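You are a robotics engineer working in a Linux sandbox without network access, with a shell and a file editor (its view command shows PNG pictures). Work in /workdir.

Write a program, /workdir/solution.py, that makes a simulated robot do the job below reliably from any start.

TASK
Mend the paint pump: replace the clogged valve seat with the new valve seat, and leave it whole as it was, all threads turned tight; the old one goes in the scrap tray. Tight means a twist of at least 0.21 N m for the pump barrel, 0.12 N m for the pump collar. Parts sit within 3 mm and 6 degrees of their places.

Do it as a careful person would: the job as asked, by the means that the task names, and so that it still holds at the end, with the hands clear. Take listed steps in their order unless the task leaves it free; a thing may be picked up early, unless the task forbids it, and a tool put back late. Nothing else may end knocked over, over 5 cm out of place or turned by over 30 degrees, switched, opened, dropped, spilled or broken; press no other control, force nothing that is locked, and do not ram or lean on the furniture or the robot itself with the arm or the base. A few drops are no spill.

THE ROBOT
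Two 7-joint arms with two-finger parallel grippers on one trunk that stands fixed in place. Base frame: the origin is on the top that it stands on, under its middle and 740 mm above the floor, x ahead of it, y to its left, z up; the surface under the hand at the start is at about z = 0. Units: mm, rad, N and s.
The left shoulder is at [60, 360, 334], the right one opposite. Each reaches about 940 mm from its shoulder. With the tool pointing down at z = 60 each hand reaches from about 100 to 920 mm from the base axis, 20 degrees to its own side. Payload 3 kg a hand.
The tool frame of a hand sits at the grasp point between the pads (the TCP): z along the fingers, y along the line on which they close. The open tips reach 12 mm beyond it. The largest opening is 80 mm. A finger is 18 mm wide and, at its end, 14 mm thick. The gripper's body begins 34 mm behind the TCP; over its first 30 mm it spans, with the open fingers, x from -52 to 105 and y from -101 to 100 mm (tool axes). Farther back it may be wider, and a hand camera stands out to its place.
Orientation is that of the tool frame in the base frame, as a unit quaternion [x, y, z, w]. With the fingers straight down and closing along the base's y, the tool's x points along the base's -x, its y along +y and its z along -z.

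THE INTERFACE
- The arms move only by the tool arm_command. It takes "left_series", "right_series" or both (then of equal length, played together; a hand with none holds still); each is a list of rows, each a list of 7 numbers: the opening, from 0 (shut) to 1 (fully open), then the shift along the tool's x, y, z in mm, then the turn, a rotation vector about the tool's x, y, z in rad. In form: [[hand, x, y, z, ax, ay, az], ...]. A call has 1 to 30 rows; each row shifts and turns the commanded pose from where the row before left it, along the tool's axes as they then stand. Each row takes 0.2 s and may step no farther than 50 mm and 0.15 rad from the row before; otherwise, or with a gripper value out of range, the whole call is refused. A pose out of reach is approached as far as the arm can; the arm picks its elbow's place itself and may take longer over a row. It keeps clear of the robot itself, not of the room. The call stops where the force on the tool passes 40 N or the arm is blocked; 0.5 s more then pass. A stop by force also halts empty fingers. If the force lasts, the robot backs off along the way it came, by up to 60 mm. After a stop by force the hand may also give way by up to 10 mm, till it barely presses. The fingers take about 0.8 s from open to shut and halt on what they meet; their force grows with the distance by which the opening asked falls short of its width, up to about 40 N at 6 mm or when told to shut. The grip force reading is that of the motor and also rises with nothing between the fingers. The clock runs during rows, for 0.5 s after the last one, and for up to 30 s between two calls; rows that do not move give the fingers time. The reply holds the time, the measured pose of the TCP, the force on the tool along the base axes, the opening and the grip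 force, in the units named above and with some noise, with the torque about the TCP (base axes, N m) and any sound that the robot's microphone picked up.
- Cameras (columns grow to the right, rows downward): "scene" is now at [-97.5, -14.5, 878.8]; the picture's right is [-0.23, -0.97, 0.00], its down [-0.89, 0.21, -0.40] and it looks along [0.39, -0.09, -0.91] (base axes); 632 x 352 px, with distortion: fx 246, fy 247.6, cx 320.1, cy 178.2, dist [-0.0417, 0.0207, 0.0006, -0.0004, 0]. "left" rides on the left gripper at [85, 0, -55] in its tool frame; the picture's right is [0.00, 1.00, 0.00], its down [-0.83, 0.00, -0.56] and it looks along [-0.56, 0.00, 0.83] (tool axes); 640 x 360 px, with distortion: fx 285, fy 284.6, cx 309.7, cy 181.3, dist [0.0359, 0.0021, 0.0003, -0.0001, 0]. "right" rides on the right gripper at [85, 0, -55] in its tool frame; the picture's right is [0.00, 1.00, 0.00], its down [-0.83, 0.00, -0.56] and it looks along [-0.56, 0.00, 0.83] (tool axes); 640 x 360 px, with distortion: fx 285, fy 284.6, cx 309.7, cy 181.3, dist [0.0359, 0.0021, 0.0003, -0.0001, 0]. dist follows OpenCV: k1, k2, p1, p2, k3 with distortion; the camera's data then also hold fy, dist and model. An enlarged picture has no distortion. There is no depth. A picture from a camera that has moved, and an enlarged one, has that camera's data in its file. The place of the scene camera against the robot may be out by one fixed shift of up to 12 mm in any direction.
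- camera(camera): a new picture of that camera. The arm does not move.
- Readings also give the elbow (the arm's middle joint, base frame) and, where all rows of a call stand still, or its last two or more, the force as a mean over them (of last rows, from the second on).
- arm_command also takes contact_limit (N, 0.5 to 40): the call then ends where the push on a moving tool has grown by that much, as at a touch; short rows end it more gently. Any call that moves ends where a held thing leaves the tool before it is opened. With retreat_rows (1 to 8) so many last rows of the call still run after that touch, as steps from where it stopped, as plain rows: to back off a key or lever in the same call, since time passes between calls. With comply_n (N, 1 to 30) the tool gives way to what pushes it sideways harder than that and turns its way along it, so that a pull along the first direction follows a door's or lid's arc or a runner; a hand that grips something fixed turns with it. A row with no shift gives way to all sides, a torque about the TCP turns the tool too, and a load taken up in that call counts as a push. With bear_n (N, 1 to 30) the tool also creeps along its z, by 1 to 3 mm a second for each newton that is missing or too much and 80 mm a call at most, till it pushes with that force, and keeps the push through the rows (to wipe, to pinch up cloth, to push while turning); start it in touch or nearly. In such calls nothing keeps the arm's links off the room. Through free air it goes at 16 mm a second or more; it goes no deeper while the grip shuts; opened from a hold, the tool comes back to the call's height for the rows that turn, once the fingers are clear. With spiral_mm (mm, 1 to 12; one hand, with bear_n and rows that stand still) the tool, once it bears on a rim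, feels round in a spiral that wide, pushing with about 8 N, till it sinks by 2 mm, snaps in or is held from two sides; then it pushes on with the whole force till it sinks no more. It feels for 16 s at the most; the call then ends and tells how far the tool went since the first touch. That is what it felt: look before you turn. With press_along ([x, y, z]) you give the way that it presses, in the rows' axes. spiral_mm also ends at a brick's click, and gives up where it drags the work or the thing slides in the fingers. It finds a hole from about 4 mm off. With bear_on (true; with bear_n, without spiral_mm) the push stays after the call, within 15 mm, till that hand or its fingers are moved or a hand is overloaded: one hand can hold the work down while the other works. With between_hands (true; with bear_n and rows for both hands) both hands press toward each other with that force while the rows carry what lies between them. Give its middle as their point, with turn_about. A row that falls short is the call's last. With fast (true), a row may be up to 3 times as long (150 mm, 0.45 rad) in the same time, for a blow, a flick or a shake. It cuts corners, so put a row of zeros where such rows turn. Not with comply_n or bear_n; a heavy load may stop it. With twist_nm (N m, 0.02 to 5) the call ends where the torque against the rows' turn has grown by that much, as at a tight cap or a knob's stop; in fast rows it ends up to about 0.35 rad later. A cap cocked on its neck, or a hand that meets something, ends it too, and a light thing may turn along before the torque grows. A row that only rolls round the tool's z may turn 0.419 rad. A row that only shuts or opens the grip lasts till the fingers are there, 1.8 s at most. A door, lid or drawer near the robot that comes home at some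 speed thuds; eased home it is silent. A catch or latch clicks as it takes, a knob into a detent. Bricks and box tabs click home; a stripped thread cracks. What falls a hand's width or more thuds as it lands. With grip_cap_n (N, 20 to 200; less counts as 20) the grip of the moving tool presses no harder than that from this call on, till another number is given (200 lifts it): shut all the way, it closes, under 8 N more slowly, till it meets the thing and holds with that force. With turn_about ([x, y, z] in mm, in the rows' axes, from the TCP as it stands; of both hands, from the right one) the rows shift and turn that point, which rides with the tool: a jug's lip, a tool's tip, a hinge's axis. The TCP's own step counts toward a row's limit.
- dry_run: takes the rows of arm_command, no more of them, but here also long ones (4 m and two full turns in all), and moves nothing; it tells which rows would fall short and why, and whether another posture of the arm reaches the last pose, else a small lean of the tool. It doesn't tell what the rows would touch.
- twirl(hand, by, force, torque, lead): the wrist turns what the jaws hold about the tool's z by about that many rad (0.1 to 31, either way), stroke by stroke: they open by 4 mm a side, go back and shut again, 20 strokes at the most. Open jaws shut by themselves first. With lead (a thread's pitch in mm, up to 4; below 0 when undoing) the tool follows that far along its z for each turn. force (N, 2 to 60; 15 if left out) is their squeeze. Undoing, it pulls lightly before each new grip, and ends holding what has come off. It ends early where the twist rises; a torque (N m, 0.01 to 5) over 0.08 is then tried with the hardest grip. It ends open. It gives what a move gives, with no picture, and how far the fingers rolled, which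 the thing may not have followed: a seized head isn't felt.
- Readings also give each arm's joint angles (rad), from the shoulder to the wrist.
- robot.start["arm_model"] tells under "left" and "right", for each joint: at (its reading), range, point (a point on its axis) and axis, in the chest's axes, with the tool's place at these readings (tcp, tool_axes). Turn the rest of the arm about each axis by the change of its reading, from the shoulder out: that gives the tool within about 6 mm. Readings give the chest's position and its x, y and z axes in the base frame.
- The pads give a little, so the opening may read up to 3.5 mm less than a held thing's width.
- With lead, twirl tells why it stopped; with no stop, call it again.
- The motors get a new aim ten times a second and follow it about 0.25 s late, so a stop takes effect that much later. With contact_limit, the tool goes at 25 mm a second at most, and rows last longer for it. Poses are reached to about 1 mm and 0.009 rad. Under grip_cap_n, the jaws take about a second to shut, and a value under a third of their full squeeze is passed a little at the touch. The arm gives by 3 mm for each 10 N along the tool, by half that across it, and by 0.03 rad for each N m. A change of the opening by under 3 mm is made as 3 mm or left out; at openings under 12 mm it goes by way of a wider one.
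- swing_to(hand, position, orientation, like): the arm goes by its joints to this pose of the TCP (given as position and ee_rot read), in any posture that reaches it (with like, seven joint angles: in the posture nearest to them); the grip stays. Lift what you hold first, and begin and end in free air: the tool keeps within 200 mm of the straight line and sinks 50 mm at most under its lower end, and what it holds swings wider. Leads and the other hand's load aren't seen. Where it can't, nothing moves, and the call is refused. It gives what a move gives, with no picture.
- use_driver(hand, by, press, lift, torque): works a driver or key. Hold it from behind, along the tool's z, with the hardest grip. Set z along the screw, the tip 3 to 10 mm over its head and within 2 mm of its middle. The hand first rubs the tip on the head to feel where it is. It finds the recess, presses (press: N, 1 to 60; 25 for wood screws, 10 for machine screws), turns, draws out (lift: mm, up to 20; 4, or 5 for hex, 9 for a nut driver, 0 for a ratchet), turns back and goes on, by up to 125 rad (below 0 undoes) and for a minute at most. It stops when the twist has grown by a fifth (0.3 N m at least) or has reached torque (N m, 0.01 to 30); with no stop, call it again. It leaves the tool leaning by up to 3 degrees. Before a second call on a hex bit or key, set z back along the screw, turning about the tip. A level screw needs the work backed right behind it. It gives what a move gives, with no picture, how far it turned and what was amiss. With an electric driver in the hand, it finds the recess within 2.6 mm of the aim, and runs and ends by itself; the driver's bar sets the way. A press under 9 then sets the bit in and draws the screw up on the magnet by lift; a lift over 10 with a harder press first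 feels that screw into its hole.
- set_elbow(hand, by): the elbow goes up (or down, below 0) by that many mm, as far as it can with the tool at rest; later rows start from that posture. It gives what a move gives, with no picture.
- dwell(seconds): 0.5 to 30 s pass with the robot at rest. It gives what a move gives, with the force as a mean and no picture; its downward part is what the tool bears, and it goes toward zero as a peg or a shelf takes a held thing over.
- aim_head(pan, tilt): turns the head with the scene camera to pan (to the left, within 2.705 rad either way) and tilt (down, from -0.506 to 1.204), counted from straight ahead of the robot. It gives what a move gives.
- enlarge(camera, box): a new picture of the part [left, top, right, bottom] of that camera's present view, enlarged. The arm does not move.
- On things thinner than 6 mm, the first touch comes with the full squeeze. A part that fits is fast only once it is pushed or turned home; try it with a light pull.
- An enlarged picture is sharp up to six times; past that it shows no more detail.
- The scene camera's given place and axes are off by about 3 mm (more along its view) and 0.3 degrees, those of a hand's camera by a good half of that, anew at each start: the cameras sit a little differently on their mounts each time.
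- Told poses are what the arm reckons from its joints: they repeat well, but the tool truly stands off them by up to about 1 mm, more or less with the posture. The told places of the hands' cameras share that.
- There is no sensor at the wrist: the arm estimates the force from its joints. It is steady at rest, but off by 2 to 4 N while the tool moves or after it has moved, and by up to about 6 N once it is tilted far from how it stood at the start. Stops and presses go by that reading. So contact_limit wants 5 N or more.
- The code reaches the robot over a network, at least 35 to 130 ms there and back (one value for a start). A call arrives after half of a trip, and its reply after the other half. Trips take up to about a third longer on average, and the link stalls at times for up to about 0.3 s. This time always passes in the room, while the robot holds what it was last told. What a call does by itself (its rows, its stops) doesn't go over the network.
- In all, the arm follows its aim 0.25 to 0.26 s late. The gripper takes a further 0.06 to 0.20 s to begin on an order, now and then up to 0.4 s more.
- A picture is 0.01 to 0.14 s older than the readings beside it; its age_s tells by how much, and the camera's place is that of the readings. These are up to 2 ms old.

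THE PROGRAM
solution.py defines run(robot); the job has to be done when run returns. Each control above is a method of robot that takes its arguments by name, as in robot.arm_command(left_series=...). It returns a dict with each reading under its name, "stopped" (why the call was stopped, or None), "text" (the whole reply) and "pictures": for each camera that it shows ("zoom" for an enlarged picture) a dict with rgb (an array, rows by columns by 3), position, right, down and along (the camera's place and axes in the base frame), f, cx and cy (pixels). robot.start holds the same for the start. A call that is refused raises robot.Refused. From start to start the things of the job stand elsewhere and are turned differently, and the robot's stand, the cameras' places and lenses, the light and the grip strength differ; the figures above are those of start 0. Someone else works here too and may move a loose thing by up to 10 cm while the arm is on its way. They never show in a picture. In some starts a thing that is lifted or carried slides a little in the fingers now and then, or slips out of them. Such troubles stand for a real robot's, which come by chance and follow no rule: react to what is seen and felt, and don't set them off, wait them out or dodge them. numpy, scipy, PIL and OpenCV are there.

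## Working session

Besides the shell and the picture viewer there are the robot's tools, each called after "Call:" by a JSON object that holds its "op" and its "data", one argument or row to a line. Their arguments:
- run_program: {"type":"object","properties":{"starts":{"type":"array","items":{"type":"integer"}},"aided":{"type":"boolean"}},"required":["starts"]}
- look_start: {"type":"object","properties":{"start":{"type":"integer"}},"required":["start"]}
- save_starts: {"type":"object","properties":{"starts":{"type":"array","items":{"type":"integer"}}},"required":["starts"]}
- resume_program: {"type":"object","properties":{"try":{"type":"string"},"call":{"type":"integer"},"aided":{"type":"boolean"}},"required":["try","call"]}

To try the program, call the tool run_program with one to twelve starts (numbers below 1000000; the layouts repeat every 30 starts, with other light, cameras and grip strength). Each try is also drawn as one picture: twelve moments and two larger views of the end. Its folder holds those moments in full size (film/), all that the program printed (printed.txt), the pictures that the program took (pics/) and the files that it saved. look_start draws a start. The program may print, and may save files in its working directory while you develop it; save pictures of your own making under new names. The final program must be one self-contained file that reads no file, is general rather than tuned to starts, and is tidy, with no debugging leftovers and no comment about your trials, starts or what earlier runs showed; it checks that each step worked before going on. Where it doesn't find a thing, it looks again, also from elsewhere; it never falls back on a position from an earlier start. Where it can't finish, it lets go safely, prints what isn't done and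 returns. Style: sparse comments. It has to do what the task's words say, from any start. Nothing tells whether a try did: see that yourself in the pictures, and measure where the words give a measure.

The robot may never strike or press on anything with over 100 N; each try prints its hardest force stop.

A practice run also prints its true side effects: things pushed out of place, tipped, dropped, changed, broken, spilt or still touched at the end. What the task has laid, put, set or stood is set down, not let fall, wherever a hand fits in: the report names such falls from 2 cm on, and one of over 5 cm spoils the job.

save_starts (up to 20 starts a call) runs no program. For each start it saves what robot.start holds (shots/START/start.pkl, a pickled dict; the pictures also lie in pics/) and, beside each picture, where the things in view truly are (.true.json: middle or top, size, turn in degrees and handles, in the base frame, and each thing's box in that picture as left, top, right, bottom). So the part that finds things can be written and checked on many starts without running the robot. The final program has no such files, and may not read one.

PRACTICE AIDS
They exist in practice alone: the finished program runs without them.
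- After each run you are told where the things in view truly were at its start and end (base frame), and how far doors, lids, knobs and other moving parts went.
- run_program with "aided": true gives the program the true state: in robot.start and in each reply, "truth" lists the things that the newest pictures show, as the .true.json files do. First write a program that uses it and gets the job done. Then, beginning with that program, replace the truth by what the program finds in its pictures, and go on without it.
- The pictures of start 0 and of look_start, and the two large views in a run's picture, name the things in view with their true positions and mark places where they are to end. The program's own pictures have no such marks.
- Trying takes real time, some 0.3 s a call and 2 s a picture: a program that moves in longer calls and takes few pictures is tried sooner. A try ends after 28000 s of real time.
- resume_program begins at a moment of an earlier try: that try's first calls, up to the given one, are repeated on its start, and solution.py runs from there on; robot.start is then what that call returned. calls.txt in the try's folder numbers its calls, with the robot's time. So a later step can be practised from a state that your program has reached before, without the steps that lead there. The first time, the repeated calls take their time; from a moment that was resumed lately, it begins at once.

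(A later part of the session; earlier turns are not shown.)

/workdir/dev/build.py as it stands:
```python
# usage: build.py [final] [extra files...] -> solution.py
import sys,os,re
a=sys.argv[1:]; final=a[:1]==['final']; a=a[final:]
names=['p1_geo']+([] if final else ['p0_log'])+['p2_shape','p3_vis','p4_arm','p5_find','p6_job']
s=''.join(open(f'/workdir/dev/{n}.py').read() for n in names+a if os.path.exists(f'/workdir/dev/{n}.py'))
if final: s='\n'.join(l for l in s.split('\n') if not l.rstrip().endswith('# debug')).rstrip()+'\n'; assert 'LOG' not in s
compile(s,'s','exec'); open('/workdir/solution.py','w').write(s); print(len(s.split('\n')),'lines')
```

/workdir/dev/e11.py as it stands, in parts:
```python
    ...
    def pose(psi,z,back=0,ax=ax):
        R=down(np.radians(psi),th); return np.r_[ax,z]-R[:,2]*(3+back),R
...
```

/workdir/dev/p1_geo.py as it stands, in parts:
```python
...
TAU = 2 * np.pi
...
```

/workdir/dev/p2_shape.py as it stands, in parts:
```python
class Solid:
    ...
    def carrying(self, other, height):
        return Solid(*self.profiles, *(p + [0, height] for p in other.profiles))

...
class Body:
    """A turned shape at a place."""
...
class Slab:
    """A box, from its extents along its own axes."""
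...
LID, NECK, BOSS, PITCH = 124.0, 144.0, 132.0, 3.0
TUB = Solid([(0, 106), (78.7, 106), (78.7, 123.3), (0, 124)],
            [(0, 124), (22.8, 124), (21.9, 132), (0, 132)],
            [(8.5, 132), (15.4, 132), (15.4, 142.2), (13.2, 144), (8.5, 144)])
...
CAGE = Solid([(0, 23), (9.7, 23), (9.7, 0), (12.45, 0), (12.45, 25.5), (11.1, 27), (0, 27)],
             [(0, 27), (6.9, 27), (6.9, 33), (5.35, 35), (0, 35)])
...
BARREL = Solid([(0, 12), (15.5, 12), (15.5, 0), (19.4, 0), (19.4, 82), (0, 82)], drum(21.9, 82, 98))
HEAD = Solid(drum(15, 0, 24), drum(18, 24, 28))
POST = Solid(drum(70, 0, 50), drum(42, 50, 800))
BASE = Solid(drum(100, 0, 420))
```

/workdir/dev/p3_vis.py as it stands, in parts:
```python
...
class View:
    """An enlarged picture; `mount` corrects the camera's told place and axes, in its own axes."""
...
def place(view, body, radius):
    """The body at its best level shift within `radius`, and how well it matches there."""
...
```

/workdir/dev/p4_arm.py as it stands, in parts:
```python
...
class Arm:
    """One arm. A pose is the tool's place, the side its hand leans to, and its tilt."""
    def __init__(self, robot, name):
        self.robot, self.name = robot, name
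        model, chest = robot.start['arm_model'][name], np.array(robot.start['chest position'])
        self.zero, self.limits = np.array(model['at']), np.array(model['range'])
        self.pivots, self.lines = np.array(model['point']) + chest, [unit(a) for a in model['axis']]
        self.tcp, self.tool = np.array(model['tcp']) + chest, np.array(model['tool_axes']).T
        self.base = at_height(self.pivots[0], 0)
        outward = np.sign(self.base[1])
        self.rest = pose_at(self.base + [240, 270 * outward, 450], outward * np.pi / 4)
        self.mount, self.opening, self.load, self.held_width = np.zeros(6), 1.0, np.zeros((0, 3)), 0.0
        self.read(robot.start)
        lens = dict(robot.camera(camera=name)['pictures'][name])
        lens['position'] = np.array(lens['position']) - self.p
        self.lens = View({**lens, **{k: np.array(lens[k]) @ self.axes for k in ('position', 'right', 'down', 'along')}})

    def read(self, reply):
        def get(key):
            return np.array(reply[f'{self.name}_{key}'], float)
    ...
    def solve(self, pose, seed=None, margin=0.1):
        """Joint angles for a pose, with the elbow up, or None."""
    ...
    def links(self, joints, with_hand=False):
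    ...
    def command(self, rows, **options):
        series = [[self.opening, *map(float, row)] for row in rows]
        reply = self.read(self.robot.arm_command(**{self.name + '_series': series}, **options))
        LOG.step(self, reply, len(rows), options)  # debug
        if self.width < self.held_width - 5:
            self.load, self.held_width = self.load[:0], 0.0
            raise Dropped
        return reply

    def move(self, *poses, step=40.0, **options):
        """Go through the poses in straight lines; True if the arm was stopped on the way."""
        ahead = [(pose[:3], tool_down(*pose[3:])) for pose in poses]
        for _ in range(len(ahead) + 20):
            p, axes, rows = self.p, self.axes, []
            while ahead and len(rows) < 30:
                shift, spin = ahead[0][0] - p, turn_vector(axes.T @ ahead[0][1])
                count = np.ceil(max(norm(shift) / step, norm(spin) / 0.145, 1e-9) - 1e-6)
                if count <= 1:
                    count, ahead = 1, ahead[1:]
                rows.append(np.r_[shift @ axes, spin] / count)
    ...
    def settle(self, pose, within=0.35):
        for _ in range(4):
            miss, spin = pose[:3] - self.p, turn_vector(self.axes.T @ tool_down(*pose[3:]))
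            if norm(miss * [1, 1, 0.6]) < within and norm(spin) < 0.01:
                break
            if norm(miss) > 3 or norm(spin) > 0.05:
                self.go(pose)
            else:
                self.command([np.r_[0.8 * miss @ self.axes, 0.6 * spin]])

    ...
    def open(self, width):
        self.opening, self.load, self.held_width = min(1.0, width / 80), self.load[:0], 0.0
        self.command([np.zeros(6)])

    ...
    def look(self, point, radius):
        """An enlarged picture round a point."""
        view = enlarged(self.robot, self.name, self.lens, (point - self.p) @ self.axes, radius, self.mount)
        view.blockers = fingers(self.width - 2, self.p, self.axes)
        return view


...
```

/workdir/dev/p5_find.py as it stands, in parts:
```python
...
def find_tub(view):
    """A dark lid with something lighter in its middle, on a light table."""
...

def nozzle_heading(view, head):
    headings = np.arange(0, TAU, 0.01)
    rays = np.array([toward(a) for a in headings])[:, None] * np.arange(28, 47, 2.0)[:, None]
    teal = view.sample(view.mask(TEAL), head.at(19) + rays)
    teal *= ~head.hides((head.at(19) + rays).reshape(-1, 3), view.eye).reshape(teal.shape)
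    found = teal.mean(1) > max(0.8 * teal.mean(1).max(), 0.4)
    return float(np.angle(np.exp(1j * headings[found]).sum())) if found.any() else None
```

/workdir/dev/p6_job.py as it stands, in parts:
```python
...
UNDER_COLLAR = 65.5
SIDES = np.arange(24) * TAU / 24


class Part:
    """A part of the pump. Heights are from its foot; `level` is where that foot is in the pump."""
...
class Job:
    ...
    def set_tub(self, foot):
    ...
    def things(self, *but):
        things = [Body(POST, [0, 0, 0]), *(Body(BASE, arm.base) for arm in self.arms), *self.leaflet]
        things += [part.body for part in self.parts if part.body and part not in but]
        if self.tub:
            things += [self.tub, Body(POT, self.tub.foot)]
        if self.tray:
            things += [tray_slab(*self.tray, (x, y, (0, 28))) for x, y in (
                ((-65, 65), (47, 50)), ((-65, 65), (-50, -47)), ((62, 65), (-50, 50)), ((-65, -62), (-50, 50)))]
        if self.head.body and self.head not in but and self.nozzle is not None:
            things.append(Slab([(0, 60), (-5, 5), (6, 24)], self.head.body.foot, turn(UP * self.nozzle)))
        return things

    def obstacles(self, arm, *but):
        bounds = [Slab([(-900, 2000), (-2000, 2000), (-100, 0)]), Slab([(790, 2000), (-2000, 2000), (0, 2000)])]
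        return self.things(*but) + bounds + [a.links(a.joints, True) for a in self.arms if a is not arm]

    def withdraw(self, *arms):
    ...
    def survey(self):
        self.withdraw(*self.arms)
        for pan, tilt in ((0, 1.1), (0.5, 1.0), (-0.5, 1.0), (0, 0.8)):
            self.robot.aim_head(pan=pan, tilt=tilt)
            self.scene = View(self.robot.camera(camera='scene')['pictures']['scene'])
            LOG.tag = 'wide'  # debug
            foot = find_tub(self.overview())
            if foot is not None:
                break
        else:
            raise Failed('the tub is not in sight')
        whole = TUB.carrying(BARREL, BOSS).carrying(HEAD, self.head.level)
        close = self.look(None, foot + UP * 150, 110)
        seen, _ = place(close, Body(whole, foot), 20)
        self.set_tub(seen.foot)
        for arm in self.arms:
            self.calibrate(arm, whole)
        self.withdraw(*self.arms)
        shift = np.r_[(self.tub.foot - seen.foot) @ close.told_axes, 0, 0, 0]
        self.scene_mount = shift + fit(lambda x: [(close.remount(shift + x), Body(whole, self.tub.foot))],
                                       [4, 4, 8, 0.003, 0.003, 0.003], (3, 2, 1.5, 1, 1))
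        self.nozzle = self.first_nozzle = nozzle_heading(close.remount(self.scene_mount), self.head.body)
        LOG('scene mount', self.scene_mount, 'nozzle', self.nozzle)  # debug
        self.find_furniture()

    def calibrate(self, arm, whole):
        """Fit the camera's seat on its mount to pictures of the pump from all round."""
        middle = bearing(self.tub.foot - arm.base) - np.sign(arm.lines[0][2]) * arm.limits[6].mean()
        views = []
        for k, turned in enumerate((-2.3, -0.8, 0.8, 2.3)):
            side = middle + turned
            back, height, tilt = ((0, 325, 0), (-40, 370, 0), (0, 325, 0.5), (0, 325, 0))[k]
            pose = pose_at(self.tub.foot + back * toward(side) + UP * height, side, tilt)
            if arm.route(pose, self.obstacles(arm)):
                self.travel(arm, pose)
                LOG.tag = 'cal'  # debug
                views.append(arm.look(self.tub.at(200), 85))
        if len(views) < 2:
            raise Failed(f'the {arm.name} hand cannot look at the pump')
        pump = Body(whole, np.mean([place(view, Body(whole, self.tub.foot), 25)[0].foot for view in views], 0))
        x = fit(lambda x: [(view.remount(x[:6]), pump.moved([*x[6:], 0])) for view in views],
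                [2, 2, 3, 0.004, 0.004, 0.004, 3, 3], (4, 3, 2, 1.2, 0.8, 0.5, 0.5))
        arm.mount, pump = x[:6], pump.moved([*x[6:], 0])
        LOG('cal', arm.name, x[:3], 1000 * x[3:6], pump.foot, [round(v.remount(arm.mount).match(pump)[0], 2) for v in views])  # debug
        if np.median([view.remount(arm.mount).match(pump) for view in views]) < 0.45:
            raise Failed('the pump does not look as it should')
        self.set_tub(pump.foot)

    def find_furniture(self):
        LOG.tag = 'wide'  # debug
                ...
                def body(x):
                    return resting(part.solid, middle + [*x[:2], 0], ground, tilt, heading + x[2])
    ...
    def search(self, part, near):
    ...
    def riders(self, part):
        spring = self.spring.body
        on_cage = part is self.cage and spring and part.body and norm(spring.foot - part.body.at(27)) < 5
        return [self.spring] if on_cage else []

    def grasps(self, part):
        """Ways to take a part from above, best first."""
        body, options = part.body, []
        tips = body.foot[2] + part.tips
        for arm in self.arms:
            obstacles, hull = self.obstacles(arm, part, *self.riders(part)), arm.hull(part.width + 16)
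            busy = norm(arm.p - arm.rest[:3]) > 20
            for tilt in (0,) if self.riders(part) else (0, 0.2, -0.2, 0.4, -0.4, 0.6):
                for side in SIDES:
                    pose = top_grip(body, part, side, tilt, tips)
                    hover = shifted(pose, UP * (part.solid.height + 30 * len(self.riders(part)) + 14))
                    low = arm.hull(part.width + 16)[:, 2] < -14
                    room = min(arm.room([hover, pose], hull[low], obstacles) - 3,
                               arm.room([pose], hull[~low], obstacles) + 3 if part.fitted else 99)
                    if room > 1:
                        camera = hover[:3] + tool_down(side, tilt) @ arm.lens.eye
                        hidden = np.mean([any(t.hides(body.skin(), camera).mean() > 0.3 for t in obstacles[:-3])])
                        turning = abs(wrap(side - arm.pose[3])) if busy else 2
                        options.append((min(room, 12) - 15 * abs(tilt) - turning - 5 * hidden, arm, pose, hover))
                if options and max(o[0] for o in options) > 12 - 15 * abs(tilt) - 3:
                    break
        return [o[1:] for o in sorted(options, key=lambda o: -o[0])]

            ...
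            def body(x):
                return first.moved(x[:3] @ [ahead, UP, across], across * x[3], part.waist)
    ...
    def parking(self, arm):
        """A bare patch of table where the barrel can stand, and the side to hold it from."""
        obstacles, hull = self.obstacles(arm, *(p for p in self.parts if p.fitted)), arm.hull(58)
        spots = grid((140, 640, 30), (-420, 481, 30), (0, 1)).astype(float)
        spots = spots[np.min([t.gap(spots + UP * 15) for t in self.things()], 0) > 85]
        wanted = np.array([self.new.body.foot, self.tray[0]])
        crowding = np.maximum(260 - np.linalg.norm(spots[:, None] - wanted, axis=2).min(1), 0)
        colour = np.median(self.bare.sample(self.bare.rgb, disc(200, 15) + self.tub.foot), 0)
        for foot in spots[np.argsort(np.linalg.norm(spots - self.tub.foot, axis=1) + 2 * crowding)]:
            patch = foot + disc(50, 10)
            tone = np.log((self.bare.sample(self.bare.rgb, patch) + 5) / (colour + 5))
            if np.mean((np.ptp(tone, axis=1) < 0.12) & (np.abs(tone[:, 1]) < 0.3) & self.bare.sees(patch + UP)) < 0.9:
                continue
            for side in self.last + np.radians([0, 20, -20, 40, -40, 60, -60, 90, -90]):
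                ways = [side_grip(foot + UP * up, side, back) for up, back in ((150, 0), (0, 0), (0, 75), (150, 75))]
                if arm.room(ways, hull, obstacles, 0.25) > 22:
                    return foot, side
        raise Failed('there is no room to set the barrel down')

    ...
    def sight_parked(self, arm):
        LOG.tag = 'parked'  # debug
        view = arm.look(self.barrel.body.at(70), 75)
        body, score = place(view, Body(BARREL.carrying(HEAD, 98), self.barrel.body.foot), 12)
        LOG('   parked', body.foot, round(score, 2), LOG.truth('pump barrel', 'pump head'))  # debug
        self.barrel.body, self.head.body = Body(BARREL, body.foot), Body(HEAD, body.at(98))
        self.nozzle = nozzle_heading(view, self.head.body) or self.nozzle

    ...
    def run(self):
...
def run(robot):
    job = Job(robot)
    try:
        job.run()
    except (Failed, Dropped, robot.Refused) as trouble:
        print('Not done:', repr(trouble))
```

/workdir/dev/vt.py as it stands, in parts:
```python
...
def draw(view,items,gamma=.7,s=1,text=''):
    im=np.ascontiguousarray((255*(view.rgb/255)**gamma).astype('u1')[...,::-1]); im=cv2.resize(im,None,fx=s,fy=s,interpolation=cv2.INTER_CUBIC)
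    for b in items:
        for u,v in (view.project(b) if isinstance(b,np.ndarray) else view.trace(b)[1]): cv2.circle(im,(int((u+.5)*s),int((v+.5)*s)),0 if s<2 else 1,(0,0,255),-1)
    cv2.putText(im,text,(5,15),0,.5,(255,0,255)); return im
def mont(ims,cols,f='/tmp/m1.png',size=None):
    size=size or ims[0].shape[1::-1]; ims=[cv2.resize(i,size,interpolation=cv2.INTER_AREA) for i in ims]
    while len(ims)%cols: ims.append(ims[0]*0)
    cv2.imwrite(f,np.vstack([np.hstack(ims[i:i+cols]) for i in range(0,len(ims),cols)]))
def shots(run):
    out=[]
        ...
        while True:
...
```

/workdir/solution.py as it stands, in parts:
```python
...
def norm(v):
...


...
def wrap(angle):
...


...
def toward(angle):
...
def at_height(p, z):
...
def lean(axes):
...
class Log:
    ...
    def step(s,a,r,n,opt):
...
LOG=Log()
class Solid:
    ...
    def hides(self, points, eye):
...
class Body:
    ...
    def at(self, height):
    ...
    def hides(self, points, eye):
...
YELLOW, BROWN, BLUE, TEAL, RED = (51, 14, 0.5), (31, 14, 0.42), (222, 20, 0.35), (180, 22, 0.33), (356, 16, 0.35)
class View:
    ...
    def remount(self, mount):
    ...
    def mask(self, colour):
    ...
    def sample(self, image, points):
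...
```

```bash
cd /workdir && cat > /tmp/t.py <<'E'
exec(open('dev/vt.py').read())
S=shots('021_start0')
v0=View(S[0]['pic']); v1=View(S[1]['pic'])
foot=find_tub(v0); print(foot, v0.size, v0.f, v1.f)
whole = TUB.carrying(BARREL, BOSS).carrying(HEAD, 256)
b,s=place(v1,Body(whole,foot),20); print(b.foot,s)
b2,s=place(v1,Body(whole,[350,100,0]),20); print(b2.foot,s)
mont([draw(v0,[Body(whole,foot)]),draw(v1,[b]),draw(v1,[b2]),draw(View(S[2]['pic']),[Body(whole,[350,100,0])])],2)
E
python3 /tmp/t.py
```

```text
[345.  90.   0.] [632 351] 350.5 1351.8
[338.75  95.26   0.  ] 0.7269415489626131
[338.76  95.27   0.  ] 0.7273415862755384
```

View /tmp/m1.png

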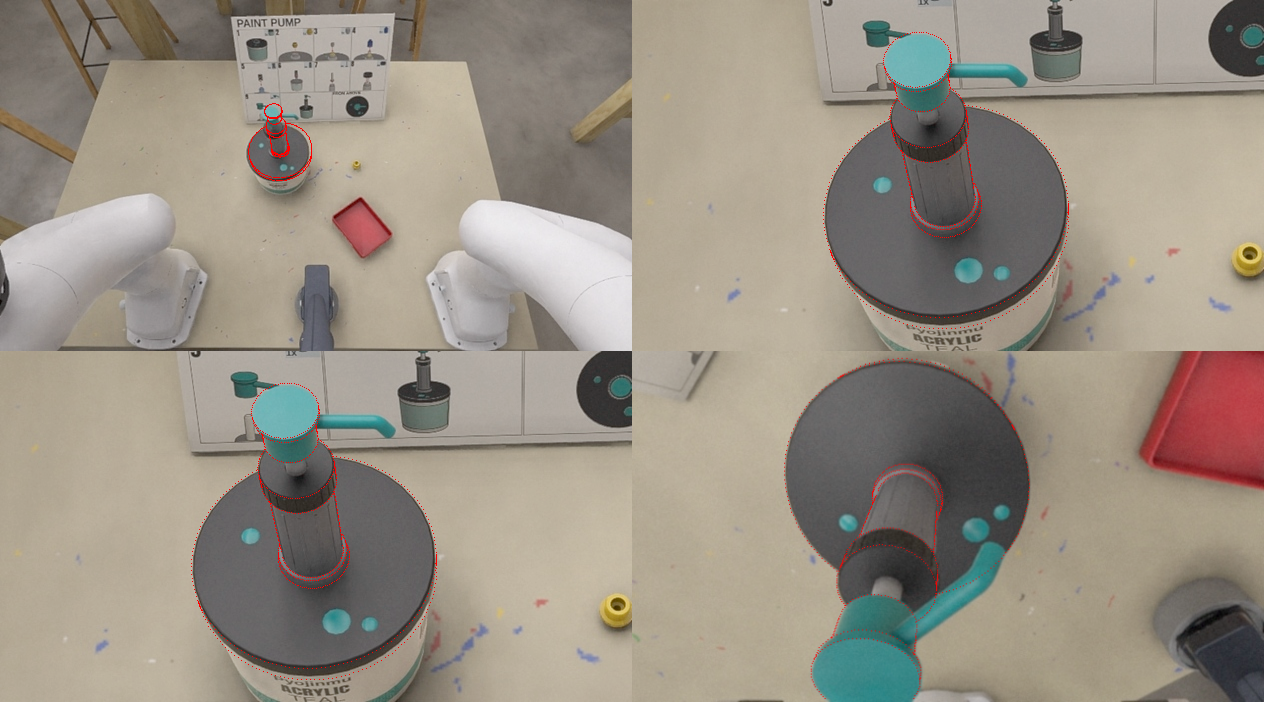

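```bash
cd /workdir && python3 - <<'E'
import re
p='dev/p6_job.py'; s=open(p).read()
s=s.replace("""        things = [Body(POST, [0, 0, 0]), *(Body(BASE, arm.base) for arm in self.arms), *self.leaflet]
        things += [part.body for part in self.parts if part.body and part not in but]
""","""        things = [Body(BASE, arm.base) for arm in self.arms] + self.leaflet
        things += [part.body for part in self.parts if part.body and part not in but]
""")
s=s.replace("""        bounds = [Slab([(-900, 2000), (-2000, 2000), (-100, 0)]), Slab([(790, 2000), (-2000, 2000), (0, 2000)])]
        return self.things(*but) + bounds + [a.links(a.joints, True) for a in self.arms if a is not arm]
""","""        return self.things(*but) + BOUNDS + [a.links(a.joints, True) for a in self.arms if a is not arm]
""")
s=s.replace("""SIDES = np.arange(24) * TAU / 24
""","""SIDES = np.arange(24) * TAU / 24
BOUNDS = [Body(POST, [0, 0, 0]), Slab([(-900, 2000), (-2000, 2000), (-100, 0)]),
          Slab([(790, 2000), (-2000, 2000), (0, 2000)])]
""")
s=s.replace("for t in obstacles[:-3])","for t in self.things(part, *self.riders(part)))")
s=s.replace("for t in self.things()], 0) > 85]","for t in self.things() + BOUNDS[:1]], 0) > 85]")
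open(p,'w').write(s)
E
python3 dev/build.py
```

```text
1342 lines
```

Call:
{"op": "run_program", "data": {
  "starts": [0],
  "aided": true
}}

```text
start 0: the program crashed; ended at 209 s after 104 calls; force stops 0; side effects: pump cage is still touched; picture: runs/022_start0/film.png
truly, at the start (base frame, mm): valve seat middle [371.0, -109.0, 10.0], turned 58.0 degrees; pump barrel middle [350.0, 100.0, 178.0], turned -90.0 degrees; pump collar middle [350.0, 100.0, 222.0], turned -90.0 degrees; pump head middle [350.0, 79.0, 270.0], turned -90.0 degrees; pump scrap top [188.0, -114.0, 4.0], turned -144.0 degrees; leaflet middle [615.0, 11.0, 133.0], turned -88.0 degrees; paint tub middle [350.0, 100.0, 72.0], turned -90.0 degrees
truly, at the end (base frame, mm): valve seat middle [371.0, -109.0, 10.0], turned 58.0 degrees; poppet cage middle [347.0, 102.0, 165.0], turned -89.0 degrees; spring middle [346.0, 102.0, 190.0], turned -89.0 degrees; pump barrel middle [350.0, 270.0, 46.0], turned 15.0 degrees; pump collar middle [350.0, 270.0, 90.0], turned 15.0 degrees; pump head middle [344.0, 250.0, 112.0], turned -109.0 degrees; clogged valve seat middle [349.0, 101.0, 147.0], turned -89.0 degrees; pump scrap top [188.0, -114.0, 4.0], turned -144.0 degrees; paint tub middle [349.0, 100.0, 72.0], turned -89.0 degrees; leaflet middle [615.0, 11.0, 133.0], turned -88.0 degrees; scrap tray middle [188.0, -114.0, 14.0], turned -144.0 degrees
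Traceback (most recent call last):
  File "solution.py", line 1339, in run
    job.run()
    ~~~~~~~^^
  File "solution.py", line 1328, in run
    self.set_down(self.take(part), part, self.lid_spots())
                  ~~~~~~~~~^^^^^^
  File "solution.py", line 1011, in take
    self.lift(arm, part, riders, hover[2] - pose[2])
    ~~~~~~~~~^^^^^^^^^^^^^^^^^^^^^^^^^^^^^^^^^^^^^^^
  File "solution.py", line 1025, in lift
    if part is not self.barrel: LOG.tag = 'gripped ' + part.name; self.sight_held(arm, part, self.look(arm, in_room(self.held, arm.p, arm.axes).at(10), 30))  # debug
                                                                  ~~~~~~~~~~~~~~~^^^^^^^^^^^^^^^^^^^^^^^^^^^^^^^^^^^^^^^^^^^^^^^^^^^^^^^^^^^^^^^^^^^^^^^^^^^
  File "solution.py", line 1045, in sight_held
    score, best = found[found[1][0] > found[0][0] + 0.03]
                  ~~~~~^^^^^^^^^^^^^^^^^^^^^^^^^^^^^^^^^^
TypeError: list indices must be integers or slices, not numpy.bool
```

```bash
cd /workdir && cut -c1-260 runs/022_start0/log.txt | sed -n 20,200p | grep -v "shot " | awk '!/ \. [lr] n=/ || NR%3==0' | head -80
```

```text
  51.9 cal right [-1.79 -0.7  -4.86] [-1.42  2.69 -1.03] [350.02  99.37   0.  ] [np.float64(0.77), np.float64(0.75), np.float64(0.79), np.float64(0.83)]
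  61.4 scene mount [ -2.57  -7.75 -10.44   0.     0.    -0.  ] nozzle -0.9666938799528125
  61.4 leaflet (array([526. ,   4.5,   0. ]), np.float64(0.045000000000000644)) tray (array([ 186.25, -116.  ,    0.  ]), np.float64(0.625))
  61.4    identify new seat [(0, np.float64(0.8)), (180, np.float64(0.78)), (112, np.float64(0.53)), (58, np.float64(0.52))]
  61.4 found new seat [ 368.93 -112.25    0.  ] [('valve seat', [371.0, -109.0, 10.0], 58.0, 0)]
  61.4 strokes [(13.5, 'l', -70, 80), (13.3, 'l', -80, 70), (13.0, 'l', -110, 40), (1.0, 'l', 200, 230)]
  61.4 parking [350. 270.   0.] 59.99999999999999
  69.7     . l n=17 p=[361.7 175.7 199. ] s=[79.7 65.1] w=80.0 f=[-0.2 -1.7  0.8] tz=-0.21 q3=-0.28  
  72.0    tub [349.99  99.95] 0.93 [('paint tub', [350.0, 100.0, 72.0], -90.0, 0)]
  72.0    barrel [-0.    0.07  1.01] [0.06 0.32] 0.8 [('pump barrel', [350.0, 100.0, 178.0], -90.0, 0), ('pump head', [350.0, 79.0, 270.0], -90.0, 0)]
  78.5     . l n=20 p=[351.8  97.1 199. ] s=[-70.3  65.4] w=58.0 f=[-0.1  0.6 -0.9] tz=0.1 q3=0.13  
  81.0     . l n=1 p=[350.5  97.  199.3] s=[-70.3  65.4] w=58.0 f=[ 0.3  0.7 -0.5] tz=0.08 q3=0.13  
  88.5     . l n=1 p=[351.  103.2 200.7] s=[80.5 65.4] w=58.6 f=[ 1.2 -0.3 -0.5] tz=-0.48 q3=-0.16  
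  94.7     . l n=1 p=[351.4  97.  199.3] s=[-69.9  65.2] w=58.6 f=[ 0.2 -0.1 -0.8] tz=0.09 q3=0.13  
 101.4     . l n=20 p=[350.8 102.8 200.5] s=[80.3 65.3] w=37.5 f=[ 5.9 -3.1  0.5] tz=-0.25 q3=-0.12  
 108.5     . l n=1 p=[351.2  97.7 199.1] s=[-70.   65.2] w=58.3 f=[ 1.2  1.2 -1.5] tz=0.22 q3=0.20  
 115.9     . l n=1 p=[350.7 102.9 200.5] s=[80.7 65.3] w=58.3 f=[ 0.2  0.3 -0.8] tz=-0.26 q3=-0.08  
 123.1     . l n=1 p=[350.9  97.5 199.4] s=[-70.4  65.2] w=37.2 f=[ 3.   1.4 -1.7] tz=0.38 q3=0.23  
 133.9     . l n=20 p=[350.5  97.  199.2] s=[-70.1  65.4] w=58.3 f=[ 1.   1.4 -0.2] tz=0.19 q3=0.28  
 141.7     . l n=1 p=[350.6 103.4 200.1] s=[80.5 65.3] w=58.3 f=[ 0.5 -0.5  0.2] tz=-0.24 q3=0.02  
 148.2     . l n=1 p=[351.4  97.8 198.8] s=[-69.7  65.3] w=58.3 f=[ 1.6  0.7 -1.7] tz=0.26 q3=0.32  
 154.8     . l n=20 p=[350.7 103.4 201.4] s=[80.1 65.1] w=37.2 f=[3.9 0.4 3.4] tz=-0.35 q3=0.06  
 161.7     . l n=1 p=[351.2  97.7 199.2] s=[-70.2  65.3] w=58.3 f=[ 0.7  0.5 -0.9] tz=0.1 q3=0.35  
 169.1     . l n=1 p=[350.7 103.2 200.8] s=[80.3 65. ] w=58.3 f=[ 2.3 -1.1 -0.6] tz=-0.58 q3=0.09  
 170.7    tub [349.5  100.29] 0.93 [('paint tub', [349.0, 100.0, 72.0], -89.0, 0)]
 170.7    barrel [-0.05  0.06  9.47] [0.19 0.17] 0.78 [('pump barrel', [349.0, 100.0, 187.0], -114.0, 0), ('pump head', [350.0, 80.0, 270.0], -89.0, 0)]
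 179.1     . l n=1 p=[351.   97.5 208. ] s=[-70.2  65.2] w=37.2 f=[ 0.7  1.2 -2. ] tz=0.24 q3=0.38  
 185.0 pull 3.8999999999999773 -1.3 True
 188.1    cap [1.28 0.68 1.14] 0.91 [('pump barrel', [349.0, 101.0, 266.0], 36.0, 1), ('pump head', [349.0, 81.0, 332.0], -88.0, 1)]
 191.6    cap [-0.08  0.23 -3.68] 0.92 [('pump barrel', [349.0, 271.0, 82.0], 15.0, 1), ('pump head', [342.0, 250.0, 148.0], -109.0, 1)]
 193.2     . l n=4 p=[351.8 272.6  82.7] s=[60.1 65.2] w=37.2 f=[ 1.2 -0.1 -1.7] tz=-0.29 q3=-0.20  
 195.8    cap [-0.12  0.4  -3.38] 0.92 [('pump barrel', [350.0, 269.0, 46.0], 15.0, 1), ('pump head', [343.0, 249.0, 112.0], -109.0, 1)]
 196.9     . l n=1 p=[351.8 272.4  71.7] s=[59.9 65.2] w=58.3 f=[1.1 0.3 1.4] tz=-0.2 q3=-0.19  
 198.6    parked [349.91 270.29   0.  ] 0.71 [('pump barrel', [350.0, 270.0, 46.0], 15.0, 0), ('pump head', [344.0, 250.0, 112.0], -109.0, 0)]
 200.1     . l n=1 p=[389.2 336.7  72.3] s=[60.  65.3] w=41.2 f=[2.4 0.7 0.6] tz=-0.38 q3=-0.25  
 204.0    tub [347.73 101.04] 0.75 [('paint tub', [349.0, 100.0, 72.0], -89.0, 0)]
 204.0 take cage [346.94 101.57 147.  ] 0.8 0.46
 208.5     . l n=1 p=[347.5 101.3 172.5] s=[60.3  0.2] w=24.5 f=[ 2.1 -1.7  1.4] tz=-0.03 q3=0.63  
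```

View /workdir/runs/022_start0/film.png

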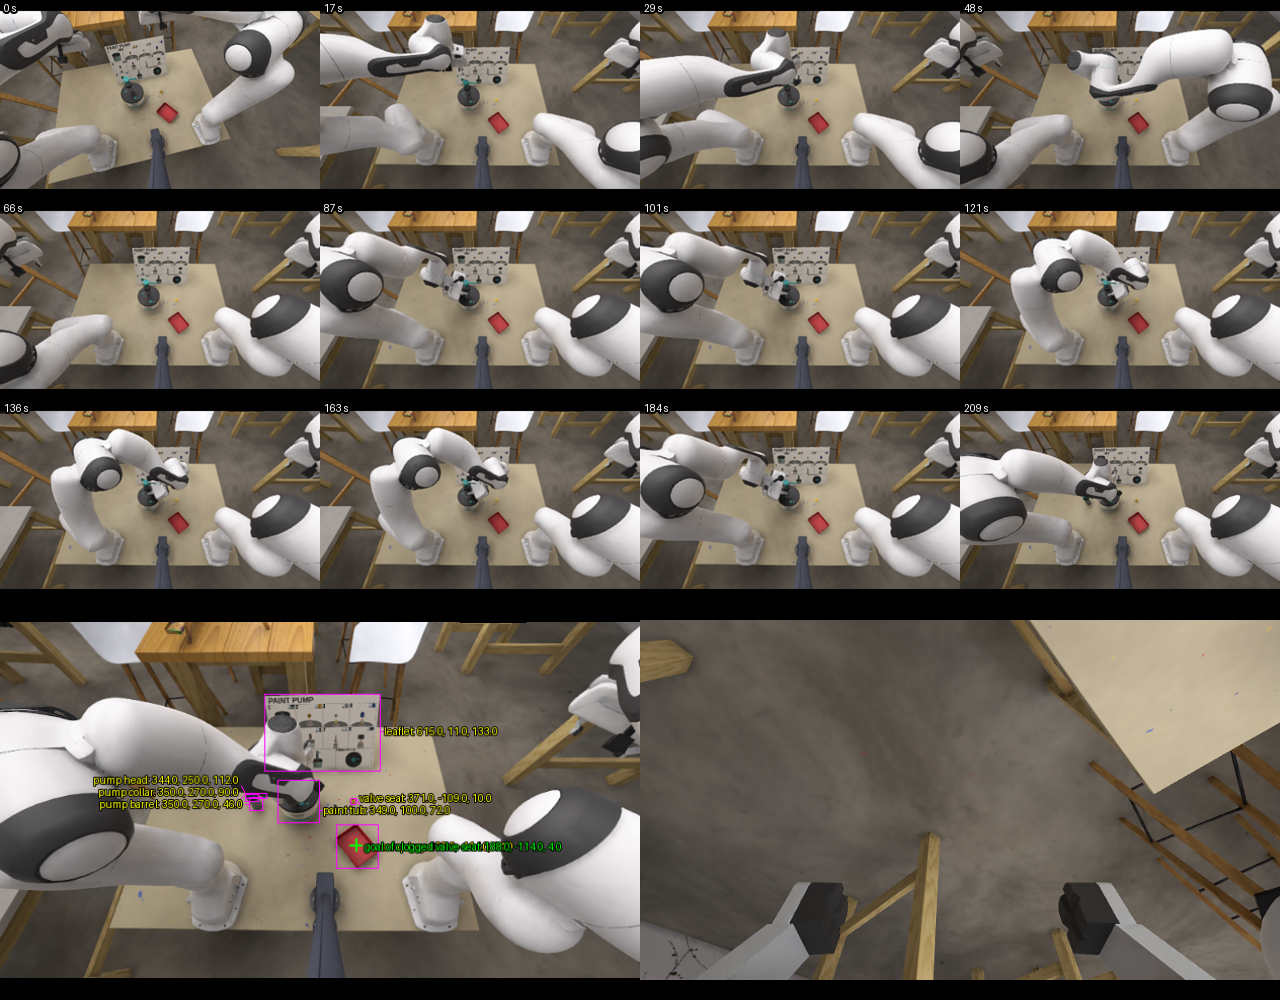

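```bash
cd /workdir && grep -E "cal |shot" runs/022_start0/log.txt | cut -c1-200 | tail -22; cat > /tmp/t.py <<'E'
exec(open('dev/vt.py').read())
S=shots('022_start0')
import re
L=open('runs/022_start0/log.txt').read()
m=re.search(r'cal left \[(.*?)\] \[(.*?)\]',L); mount=np.r_[np.fromstring(m[1],sep=' '),np.fromstring(m[2],sep=' ')/1000]
s=[x for x in S if x['tag']=='take cage'][0]
v=View(s['pic'],mount)
t,sc=place(v,Body(TUB,[349.5,100.3,0]),5); print(t.foot,sc)
c,sc=place(v,Body(CAGE,[349.5,100.3,147]),3); print(c.foot,sc)
s2=[x for x in S if x['tag']=='gripped cage'][0]
v2=View(s2['pic'],mount)
mont([draw(v,[t,c]),draw(v,[Body(TUB,[349.5,100.3,0]),Body(CAGE,[349.5,100.3,147])]),draw(v2,[c]),draw(View(S[1]['pic']),[])],2)
print(s['T'].get('poppet cage'), v.eye)
E
python3 /tmp/t.py
```

```text
  21.8     shot 3 left cal
  25.2     shot 4 left cal
  28.6     shot 5 left cal
  28.6 cal left [-0.58  1.24  1.  ] [-0.2   0.71  0.65] [349.11 101.02   0.  ] [np.float64(0.69), np.float64(0.77), np.float64(0.76), np.float64(0.73)]
  41.7     shot 6 right cal
  45.0     shot 7 right cal
  48.5     shot 8 right cal
  51.9     shot 9 right cal
  51.9 cal right [-1.79 -0.7  -4.86] [-1.42  2.69 -1.03] [350.02  99.37   0.  ] [np.float64(0.77), np.float64(0.75), np.float64(0.79), np.float64(0.83)]
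  61.4     shot 10 scene wide
  61.4     shot 11 scene wide
  61.4     shot 12 scene wide
  61.4     shot 13 scene search new seat
  61.4     shot 14 scene search new seat
  72.0     shot 15 left barrel
 170.7     shot 16 left barrel
 188.1     shot 17 left cap
 191.6     shot 18 left cap
 195.8     shot 19 left cap
 198.6     shot 20 left parked
 204.0     shot 21 left take cage
 208.5     shot 22 left gripped cage
[347.74 101.05   0.  ] 0.5628915547282043
[346.95 101.59 147.  ] 0.5019621086745546
{'name': 'poppet cage', 'centre': [349.0, 101.0, 164.0], 'size': [25.0, 25.0, 35.0], 'yaw': -89.0, 'tilt': 0, 'foot_top_z': [147.0, 182.0]} [305.7   27.58 304.98]
```

View /tmp/m1.png

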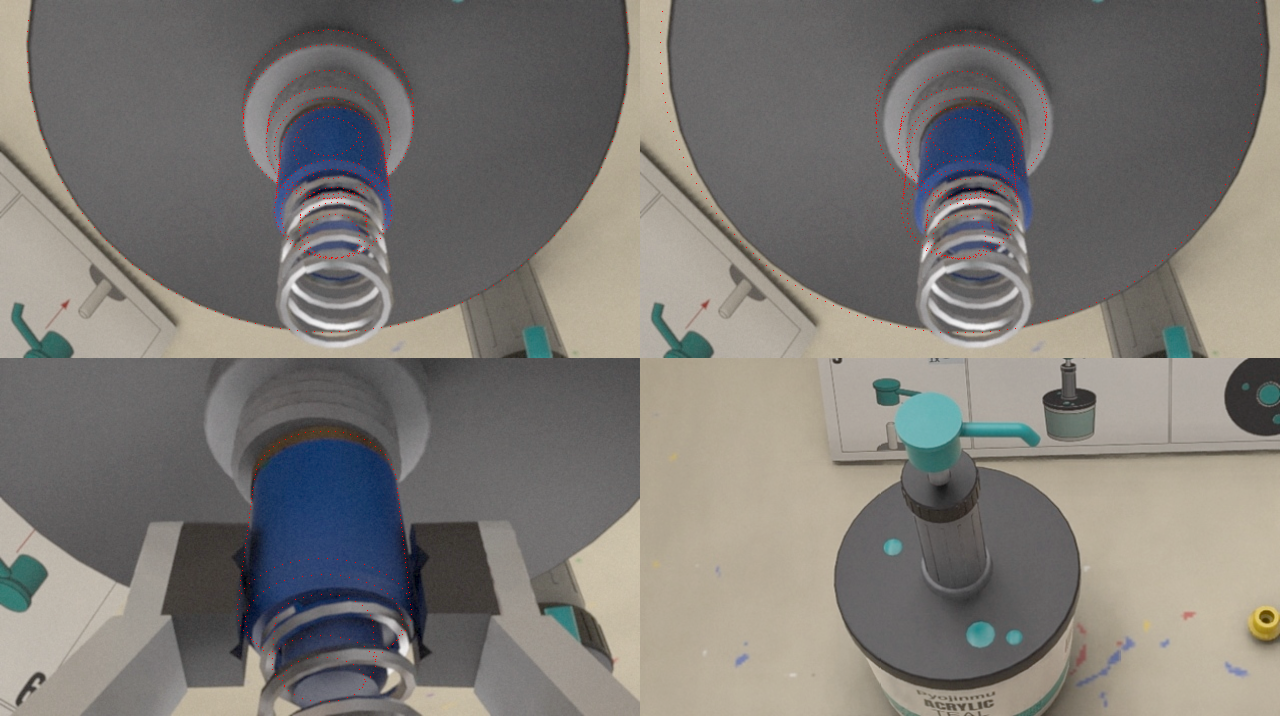

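```bash
cd /workdir && tail -12 runs/022_start0/log.txt | cut -c1-200; cat > /tmp/t.py <<'E'
exec(open('dev/vt.py').read())
S=shots('022_start0')
import re
L=open('runs/022_start0/log.txt').read()
m=re.search(r'cal left \[(.*?)\] \[(.*?)\]',L); mount=np.r_[np.fromstring(m[1],sep=' '),np.fromstring(m[2],sep=' ')/1000]
for s in S:
    if s['cam']=='left':
        v=View(s['pic'],mount); 
        t,sc=place(v,Body(TUB,[349.5,100.3,0]),5)
        print(s['tag'],s['pic'].get('age_s'),v.told,t.foot,round(sc,2))
print(s['pic'].keys())
E
python3 /tmp/t.py; tail -8 runs/022_start0/calls.txt | cut -c1-200
```

```text
 198.6     . l n=5 p=[389.4 336.5  72.4] s=[60.  65.3] w=58.3 f=[2.3 0.7 0.6] tz=-0.38 q3=-0.25  
 198.6     shot 20 left parked
 198.6    parked [349.91 270.29   0.  ] 0.71 [('pump barrel', [350.0, 270.0, 46.0], 15.0, 0), ('pump head', [344.0, 250.0, 112.0], -109.0, 0)]
 200.1     . l n=1 p=[389.2 336.7  72.3] s=[60.  65.3] w=41.2 f=[2.4 0.7 0.6] tz=-0.38 q3=-0.25  
 204.0     . l n=16 p=[348.5  99.5 250.6] s=[59.8 -0.3] w=41.2 f=[1.  0.4 0.9] tz=0.05 q3=0.56  
 204.0     shot 21 left take cage
 204.0    tub [347.73 101.04] 0.75 [('paint tub', [349.0, 100.0, 72.0], -89.0, 0)]
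 204.0 take cage [346.94 101.57 147.  ] 0.8 0.46
 206.1     . l n=6 p=[346.9 101.7 180.1] s=[59.8 -0.2] w=41.2 f=[0.4 0.9 0.3] tz=-0.09 q3=0.62  
 207.1     . l n=2 p=[346.8 101.6 172.4] s=[60.3  0.2] w=41.2 f=[0.4 0.  1. ] tz=-0.01 q3=0.63  
 208.5     . l n=1 p=[347.5 101.3 172.5] s=[60.3  0.2] w=24.5 f=[ 2.1 -1.7  1.4] tz=-0.03 q3=0.63  
 208.5     shot 22 left gripped cage
cal 0.115 [402.9  41.1 379.9] [348.78 101.39   0.  ] 0.38
cal 0.126 [426.  185.6 423.9] [349.09 100.99   0.  ] 0.43
cal 0.108 [301.8 129.3 413.8] [349.06 101.01   0.  ] 0.37
cal 0.127 [276.   37.5 379.5] [348.88 100.94   0.  ] 0.44
barrel 0.125 [365.3 190.2 299.6] [350.21  99.96   0.  ] 0.38
barrel 0.126 [364.5 191.1 297.9] [349.44 100.29   0.  ] 0.41
cap 0.134 [350.5 119.3 387.6] [351.15 104.86   0.  ] 0.02
cap 0.133 [356.9 285.5 207.7] [350.49  99.13   0.  ] 0.71
cap 0.122 [357.8 285.6 172.3] [348.17  96.43   0.  ] 0.56
parked 0.124 [396.1 350.  172.4] [349.5  95.3   0. ] 0.0
take cage 0.132 [304.4  26.5 305.1] [347.74 101.05   0.  ] 0.56
gripped cage 0.123 [304.2  28.7 227.9] [348.82 101.42   0.  ] 0.42
dict_keys(['position', 'right', 'down', 'along', 'f', 'cx', 'cy', 'age_s', 'png', 'rgb'])
97 198.7 s enlarge
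98 200.1 s arm_command
99 204.0 s arm_command
100 204.1 s enlarge
101 206.1 s arm_command
102 207.1 s arm_command
103 208.5 s arm_command
104 208.6 s enlarge
```

```bash
cd /workdir
python3 - <<'E'
p='dev/p4_arm.py'; s=open(p).read()
s=s.replace("""        LOG.step(self, reply, len(rows), options)  # debug
        if self.width < self.held_width - 5:
            self.load, self.held_width = self.load[:0], 0.0
            raise Dropped
        return reply
""","""        LOG.step(self, reply, len(rows), options)  # debug
        self.calm = False
        self.check_grip()
        return reply

    def pause(self):
        if not self.calm:
            self.read(self.robot.dwell(seconds=0.5))
            self.calm = True
            self.check_grip()

    def check_grip(self):
        if self.width < self.held_width - 5:
            self.load, self.held_width = self.load[:0], 0.0
            raise Dropped
""")
s=s.replace("""        self.read(robot.start)
        lens""","""        self.calm = True
        self.read(robot.start)
        lens""")
s=s.replace("""        for _ in range(4):
            miss, spin""","""        for _ in range(4):
            self.pause()
            miss, spin""")
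s=s.replace('''        """An enlarged picture round a point."""
''','''        """An enlarged picture round a point."""
        self.pause()
''')
open(p,'w').write(s)

p='dev/p5_find.py'; s=open(p).read()
i=s.index('def nozzle_heading')
s=s[:i]+'''def nozzle_heading(views, head):
    headings = np.arange(0, TAU, 0.01)
    points = head.at(19) + np.array([toward(a) for a in headings])[:, None] * np.arange(26, 47, 2.0)[:, None]
    votes = 0
    for view in views:
        open_to_view = ~head.hides(points.reshape(-1, 3), view.eye).reshape(points.shape[:2])
        votes += (view.sample(view.mask(TEAL), points) * open_to_view).mean(1) / len(views)
    best = (votes > 0.8 * votes.max()) & (np.abs(wrap(headings - headings[votes.argmax()])) < 0.35)
    return float(np.angle(np.exp(1j * headings[best]).sum())) if votes.max() > 0.4 else None


'''
open(p,'w').write(s)

p='dev/p6_job.py'; s=open(p).read()
s=s.replace("found[found[1][0] > found[0][0] + 0.03]","found[int(found[1][0] > found[0][0] + 0.03)]")
s=s.replace("""        for arm in self.arms:
            self.calibrate(arm, whole)
""","""        views = [view for arm in self.arms for view in self.calibrate(arm, whole)]
""")
s=s.replace("nozzle_heading(close.remount(self.scene_mount), self.head.body)","nozzle_heading(views, self.head.body)")
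s=s.replace("""        self.set_tub(pump.foot)
""","""        self.set_tub(pump.foot)
        return views
""")
s=s.replace("nozzle_heading(view, self.head.body) or","nozzle_heading([view], self.head.body) or")
open(p,'w').write(s)
E
cat > dev/fake.py <<'E'
"""Kinematic stand-in with stubbed vision, to catch crashes and planning failures. usage: fake.py starts..."""
import pickle,json,sys,numpy as np,time,importlib.util,os,traceback
from scipy.spatial.transform import Rotation as Rot
from multiprocessing import Pool
spec=importlib.util.spec_from_file_location('sol','/workdir/solution.py'); S=importlib.util.module_from_spec(spec); spec.loader.exec_module(S)
class Fake:
    class Refused(Exception): pass
    def __init__(s,n):
        s.start=pickle.load(open(f'/workdir/shots/{n}/start.pkl','rb')); s.T={t['name']:t for t in json.load(open(f'/workdir/shots/{n}/pics/000_scene.true.json'))['things']}
        s.r=dict(s.start); s.r['text']=''; s.n=0; s.A={}; s.A={k:S.Arm(s,k) for k in ('left','right')}; s.rise=0; s.w={}
    def arm_command(s,**kw):
        for side in ('left','right'):
          if side+'_series' not in kw: continue
          rows=kw[side+'_series']; a=s.A[side]; assert len(rows)<=30
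          p,R,q=a.p,a.axes,a.joints; s0=a.pose[3]
          for w in rows:
            assert np.linalg.norm(w[1:4])<=50 and np.linalg.norm(w[4:])<=.15,w
            p=p+R@np.array(w[1:4]); R=R@Rot.from_rotvec(w[4:]).as_matrix()
            s.r.update({side+'_position':p.tolist(),side+'_ee_rot':Rot.from_matrix(R).as_quat().tolist()}); a.read(s.r)
            q2=a.solve(a.pose,q,0)
            if q2 is None: print('no ik',side,a.pose)
            else: q=q2
            if not w[0] and s.w.get(side)==38 and S.norm((p-s.job.tub.foot)[:2])<8 and p[2]<215: s.rise=float(np.clip(s.rise+S.wrap(a.pose[3]-s0)*3/S.TAU,0,9.5))
            s0=a.pose[3]
          if rows[-1][0]: s.w.pop(side,0)
          elif side not in s.w: s.w[side]=min((S.norm(t.body.at(t.waist)-p),t.width) for t in s.job.parts if t.body)[1]
          s.r.update({side+'_grip_width':s.w.get(side,rows[-1][0]*80),side+'_joint angles':q.tolist()}); a.read(s.r)
        s.n+=1; s.r['time_s']+=.2*len(rows)+.6
        return dict(s.r)
    def pic(s,camera):
        p=dict(s.start['pictures'][camera])
        if camera in s.A:
            a=s.A[camera]; L=a.lens; p.update(position=a.p+a.axes@L.eye,right=a.axes@L.axes[:,0],down=a.axes@L.axes[:,1],along=a.axes@L.axes[:,2])
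        return p
    def camera(s,camera): return dict(pictures={camera:s.pic(camera)})
    def enlarge(s,camera,box): return dict(pictures={'zoom':s.pic(camera)})
    def aim_head(s,**kw): return dict(s.r)
    def dwell(s,**kw): s.r['time_s']+=.6; return dict(s.r)
def one(n):
    os.makedirs(f'/tmp/fake/{n}',exist_ok=True); os.chdir(f'/tmp/fake/{n}')
    for f in ('log.txt','shots.pkl'):
        if os.path.exists(f): os.remove(f)
    f=Fake(n); t=time.time(); T=f.T
    S.LOG.shot=lambda *a:None
    S.find_tub=lambda v:S.at_height(T['paint tub']['centre'],0)
    hl=np.radians(T['leaflet']['yaw']+90); S.find_leaflet=lambda v:(S.at_height(T['leaflet']['centre'],0)-96.5*S.toward(hl),hl)
    tr=T.get('pump scrap') or T['scrap tray']; S.find_tray=lambda v:(S.at_height(tr.get('centre') or tr['top'],0),np.radians(tr['yaw']))
    S.nozzle_heading=lambda v,h:getattr(f.job,'nozzle',None) or -np.pi/2
    S.fit=lambda scene,spread,r=0:(list(scene(np.zeros(len(spread)))),np.zeros(len(spread)))[1]
    S.View.match=lambda v,b,shifts=np.zeros((1,3)),slack=0:.8-.001*np.linalg.norm(shifts,axis=1)-.01*abs(np.sin(S.lean(b.axes)))
    S.Job.likeness=lambda j,v,p,b:.8
    exec(open('/workdir/dev/fake_hooks.py').read(),dict(S=S,f=f,T=T,np=np))
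    try: f.job=S.Job(f); f.job.run(); out='ok'
    except Exception as e: out='ERR '+' | '.join(l.strip() for l in traceback.format_exc().split('\n')[-12:] if l.strip() and not set(l.strip())<=set('~^'))[-420:]
    return f"{n} {out} calls {f.n} sim {f.r['time_s']:.0f} cpu {time.time()-t:.0f} "+' '.join(l[6:].strip()[:110] for l in open('log.txt') if 'PLAN' in l)
if __name__=='__main__':
    with Pool(min(os.cpu_count(),10),maxtasksperchild=1) as P:
        for o in P.imap(one,map(int,sys.argv[1:])): print(o,flush=True)
E
cat > dev/fake_hooks.py <<'E'
def search(j,part,near):
    c=T['valve seat']['centre'] if 'valve seat' in T else [300,-100,0]; part.body=S.Body(part.solid,S.at_height(c,0)); part.fitted=False
S.Job.search=search
_sb=S.Job.sight_barrel
def sb(j,arm): _sb(j,arm); return f.rise
S.Job.sight_barrel=sb
S.Job.lower=lambda j,arm,pose:(arm.move(pose),0)[1]
E
python3 dev/build.py; nproc; python3 -c "
import json;print([ (t['name'],list(t)) for t in json.load(open('shots/0/pics/000_scene.true.json'))['things']][4:6])"; OMP_NUM_THREADS=1 python3 dev/fake.py 0
```

```text
1357 lines
2
[('pump scrap', ['name', 'top', 'size', 'yaw']), ('leaflet', ['name', 'centre', 'size', 'yaw', 'tilt', 'foot_top_z', 'box'])]
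0 ok calls 191 sim 440 cpu 6 
```

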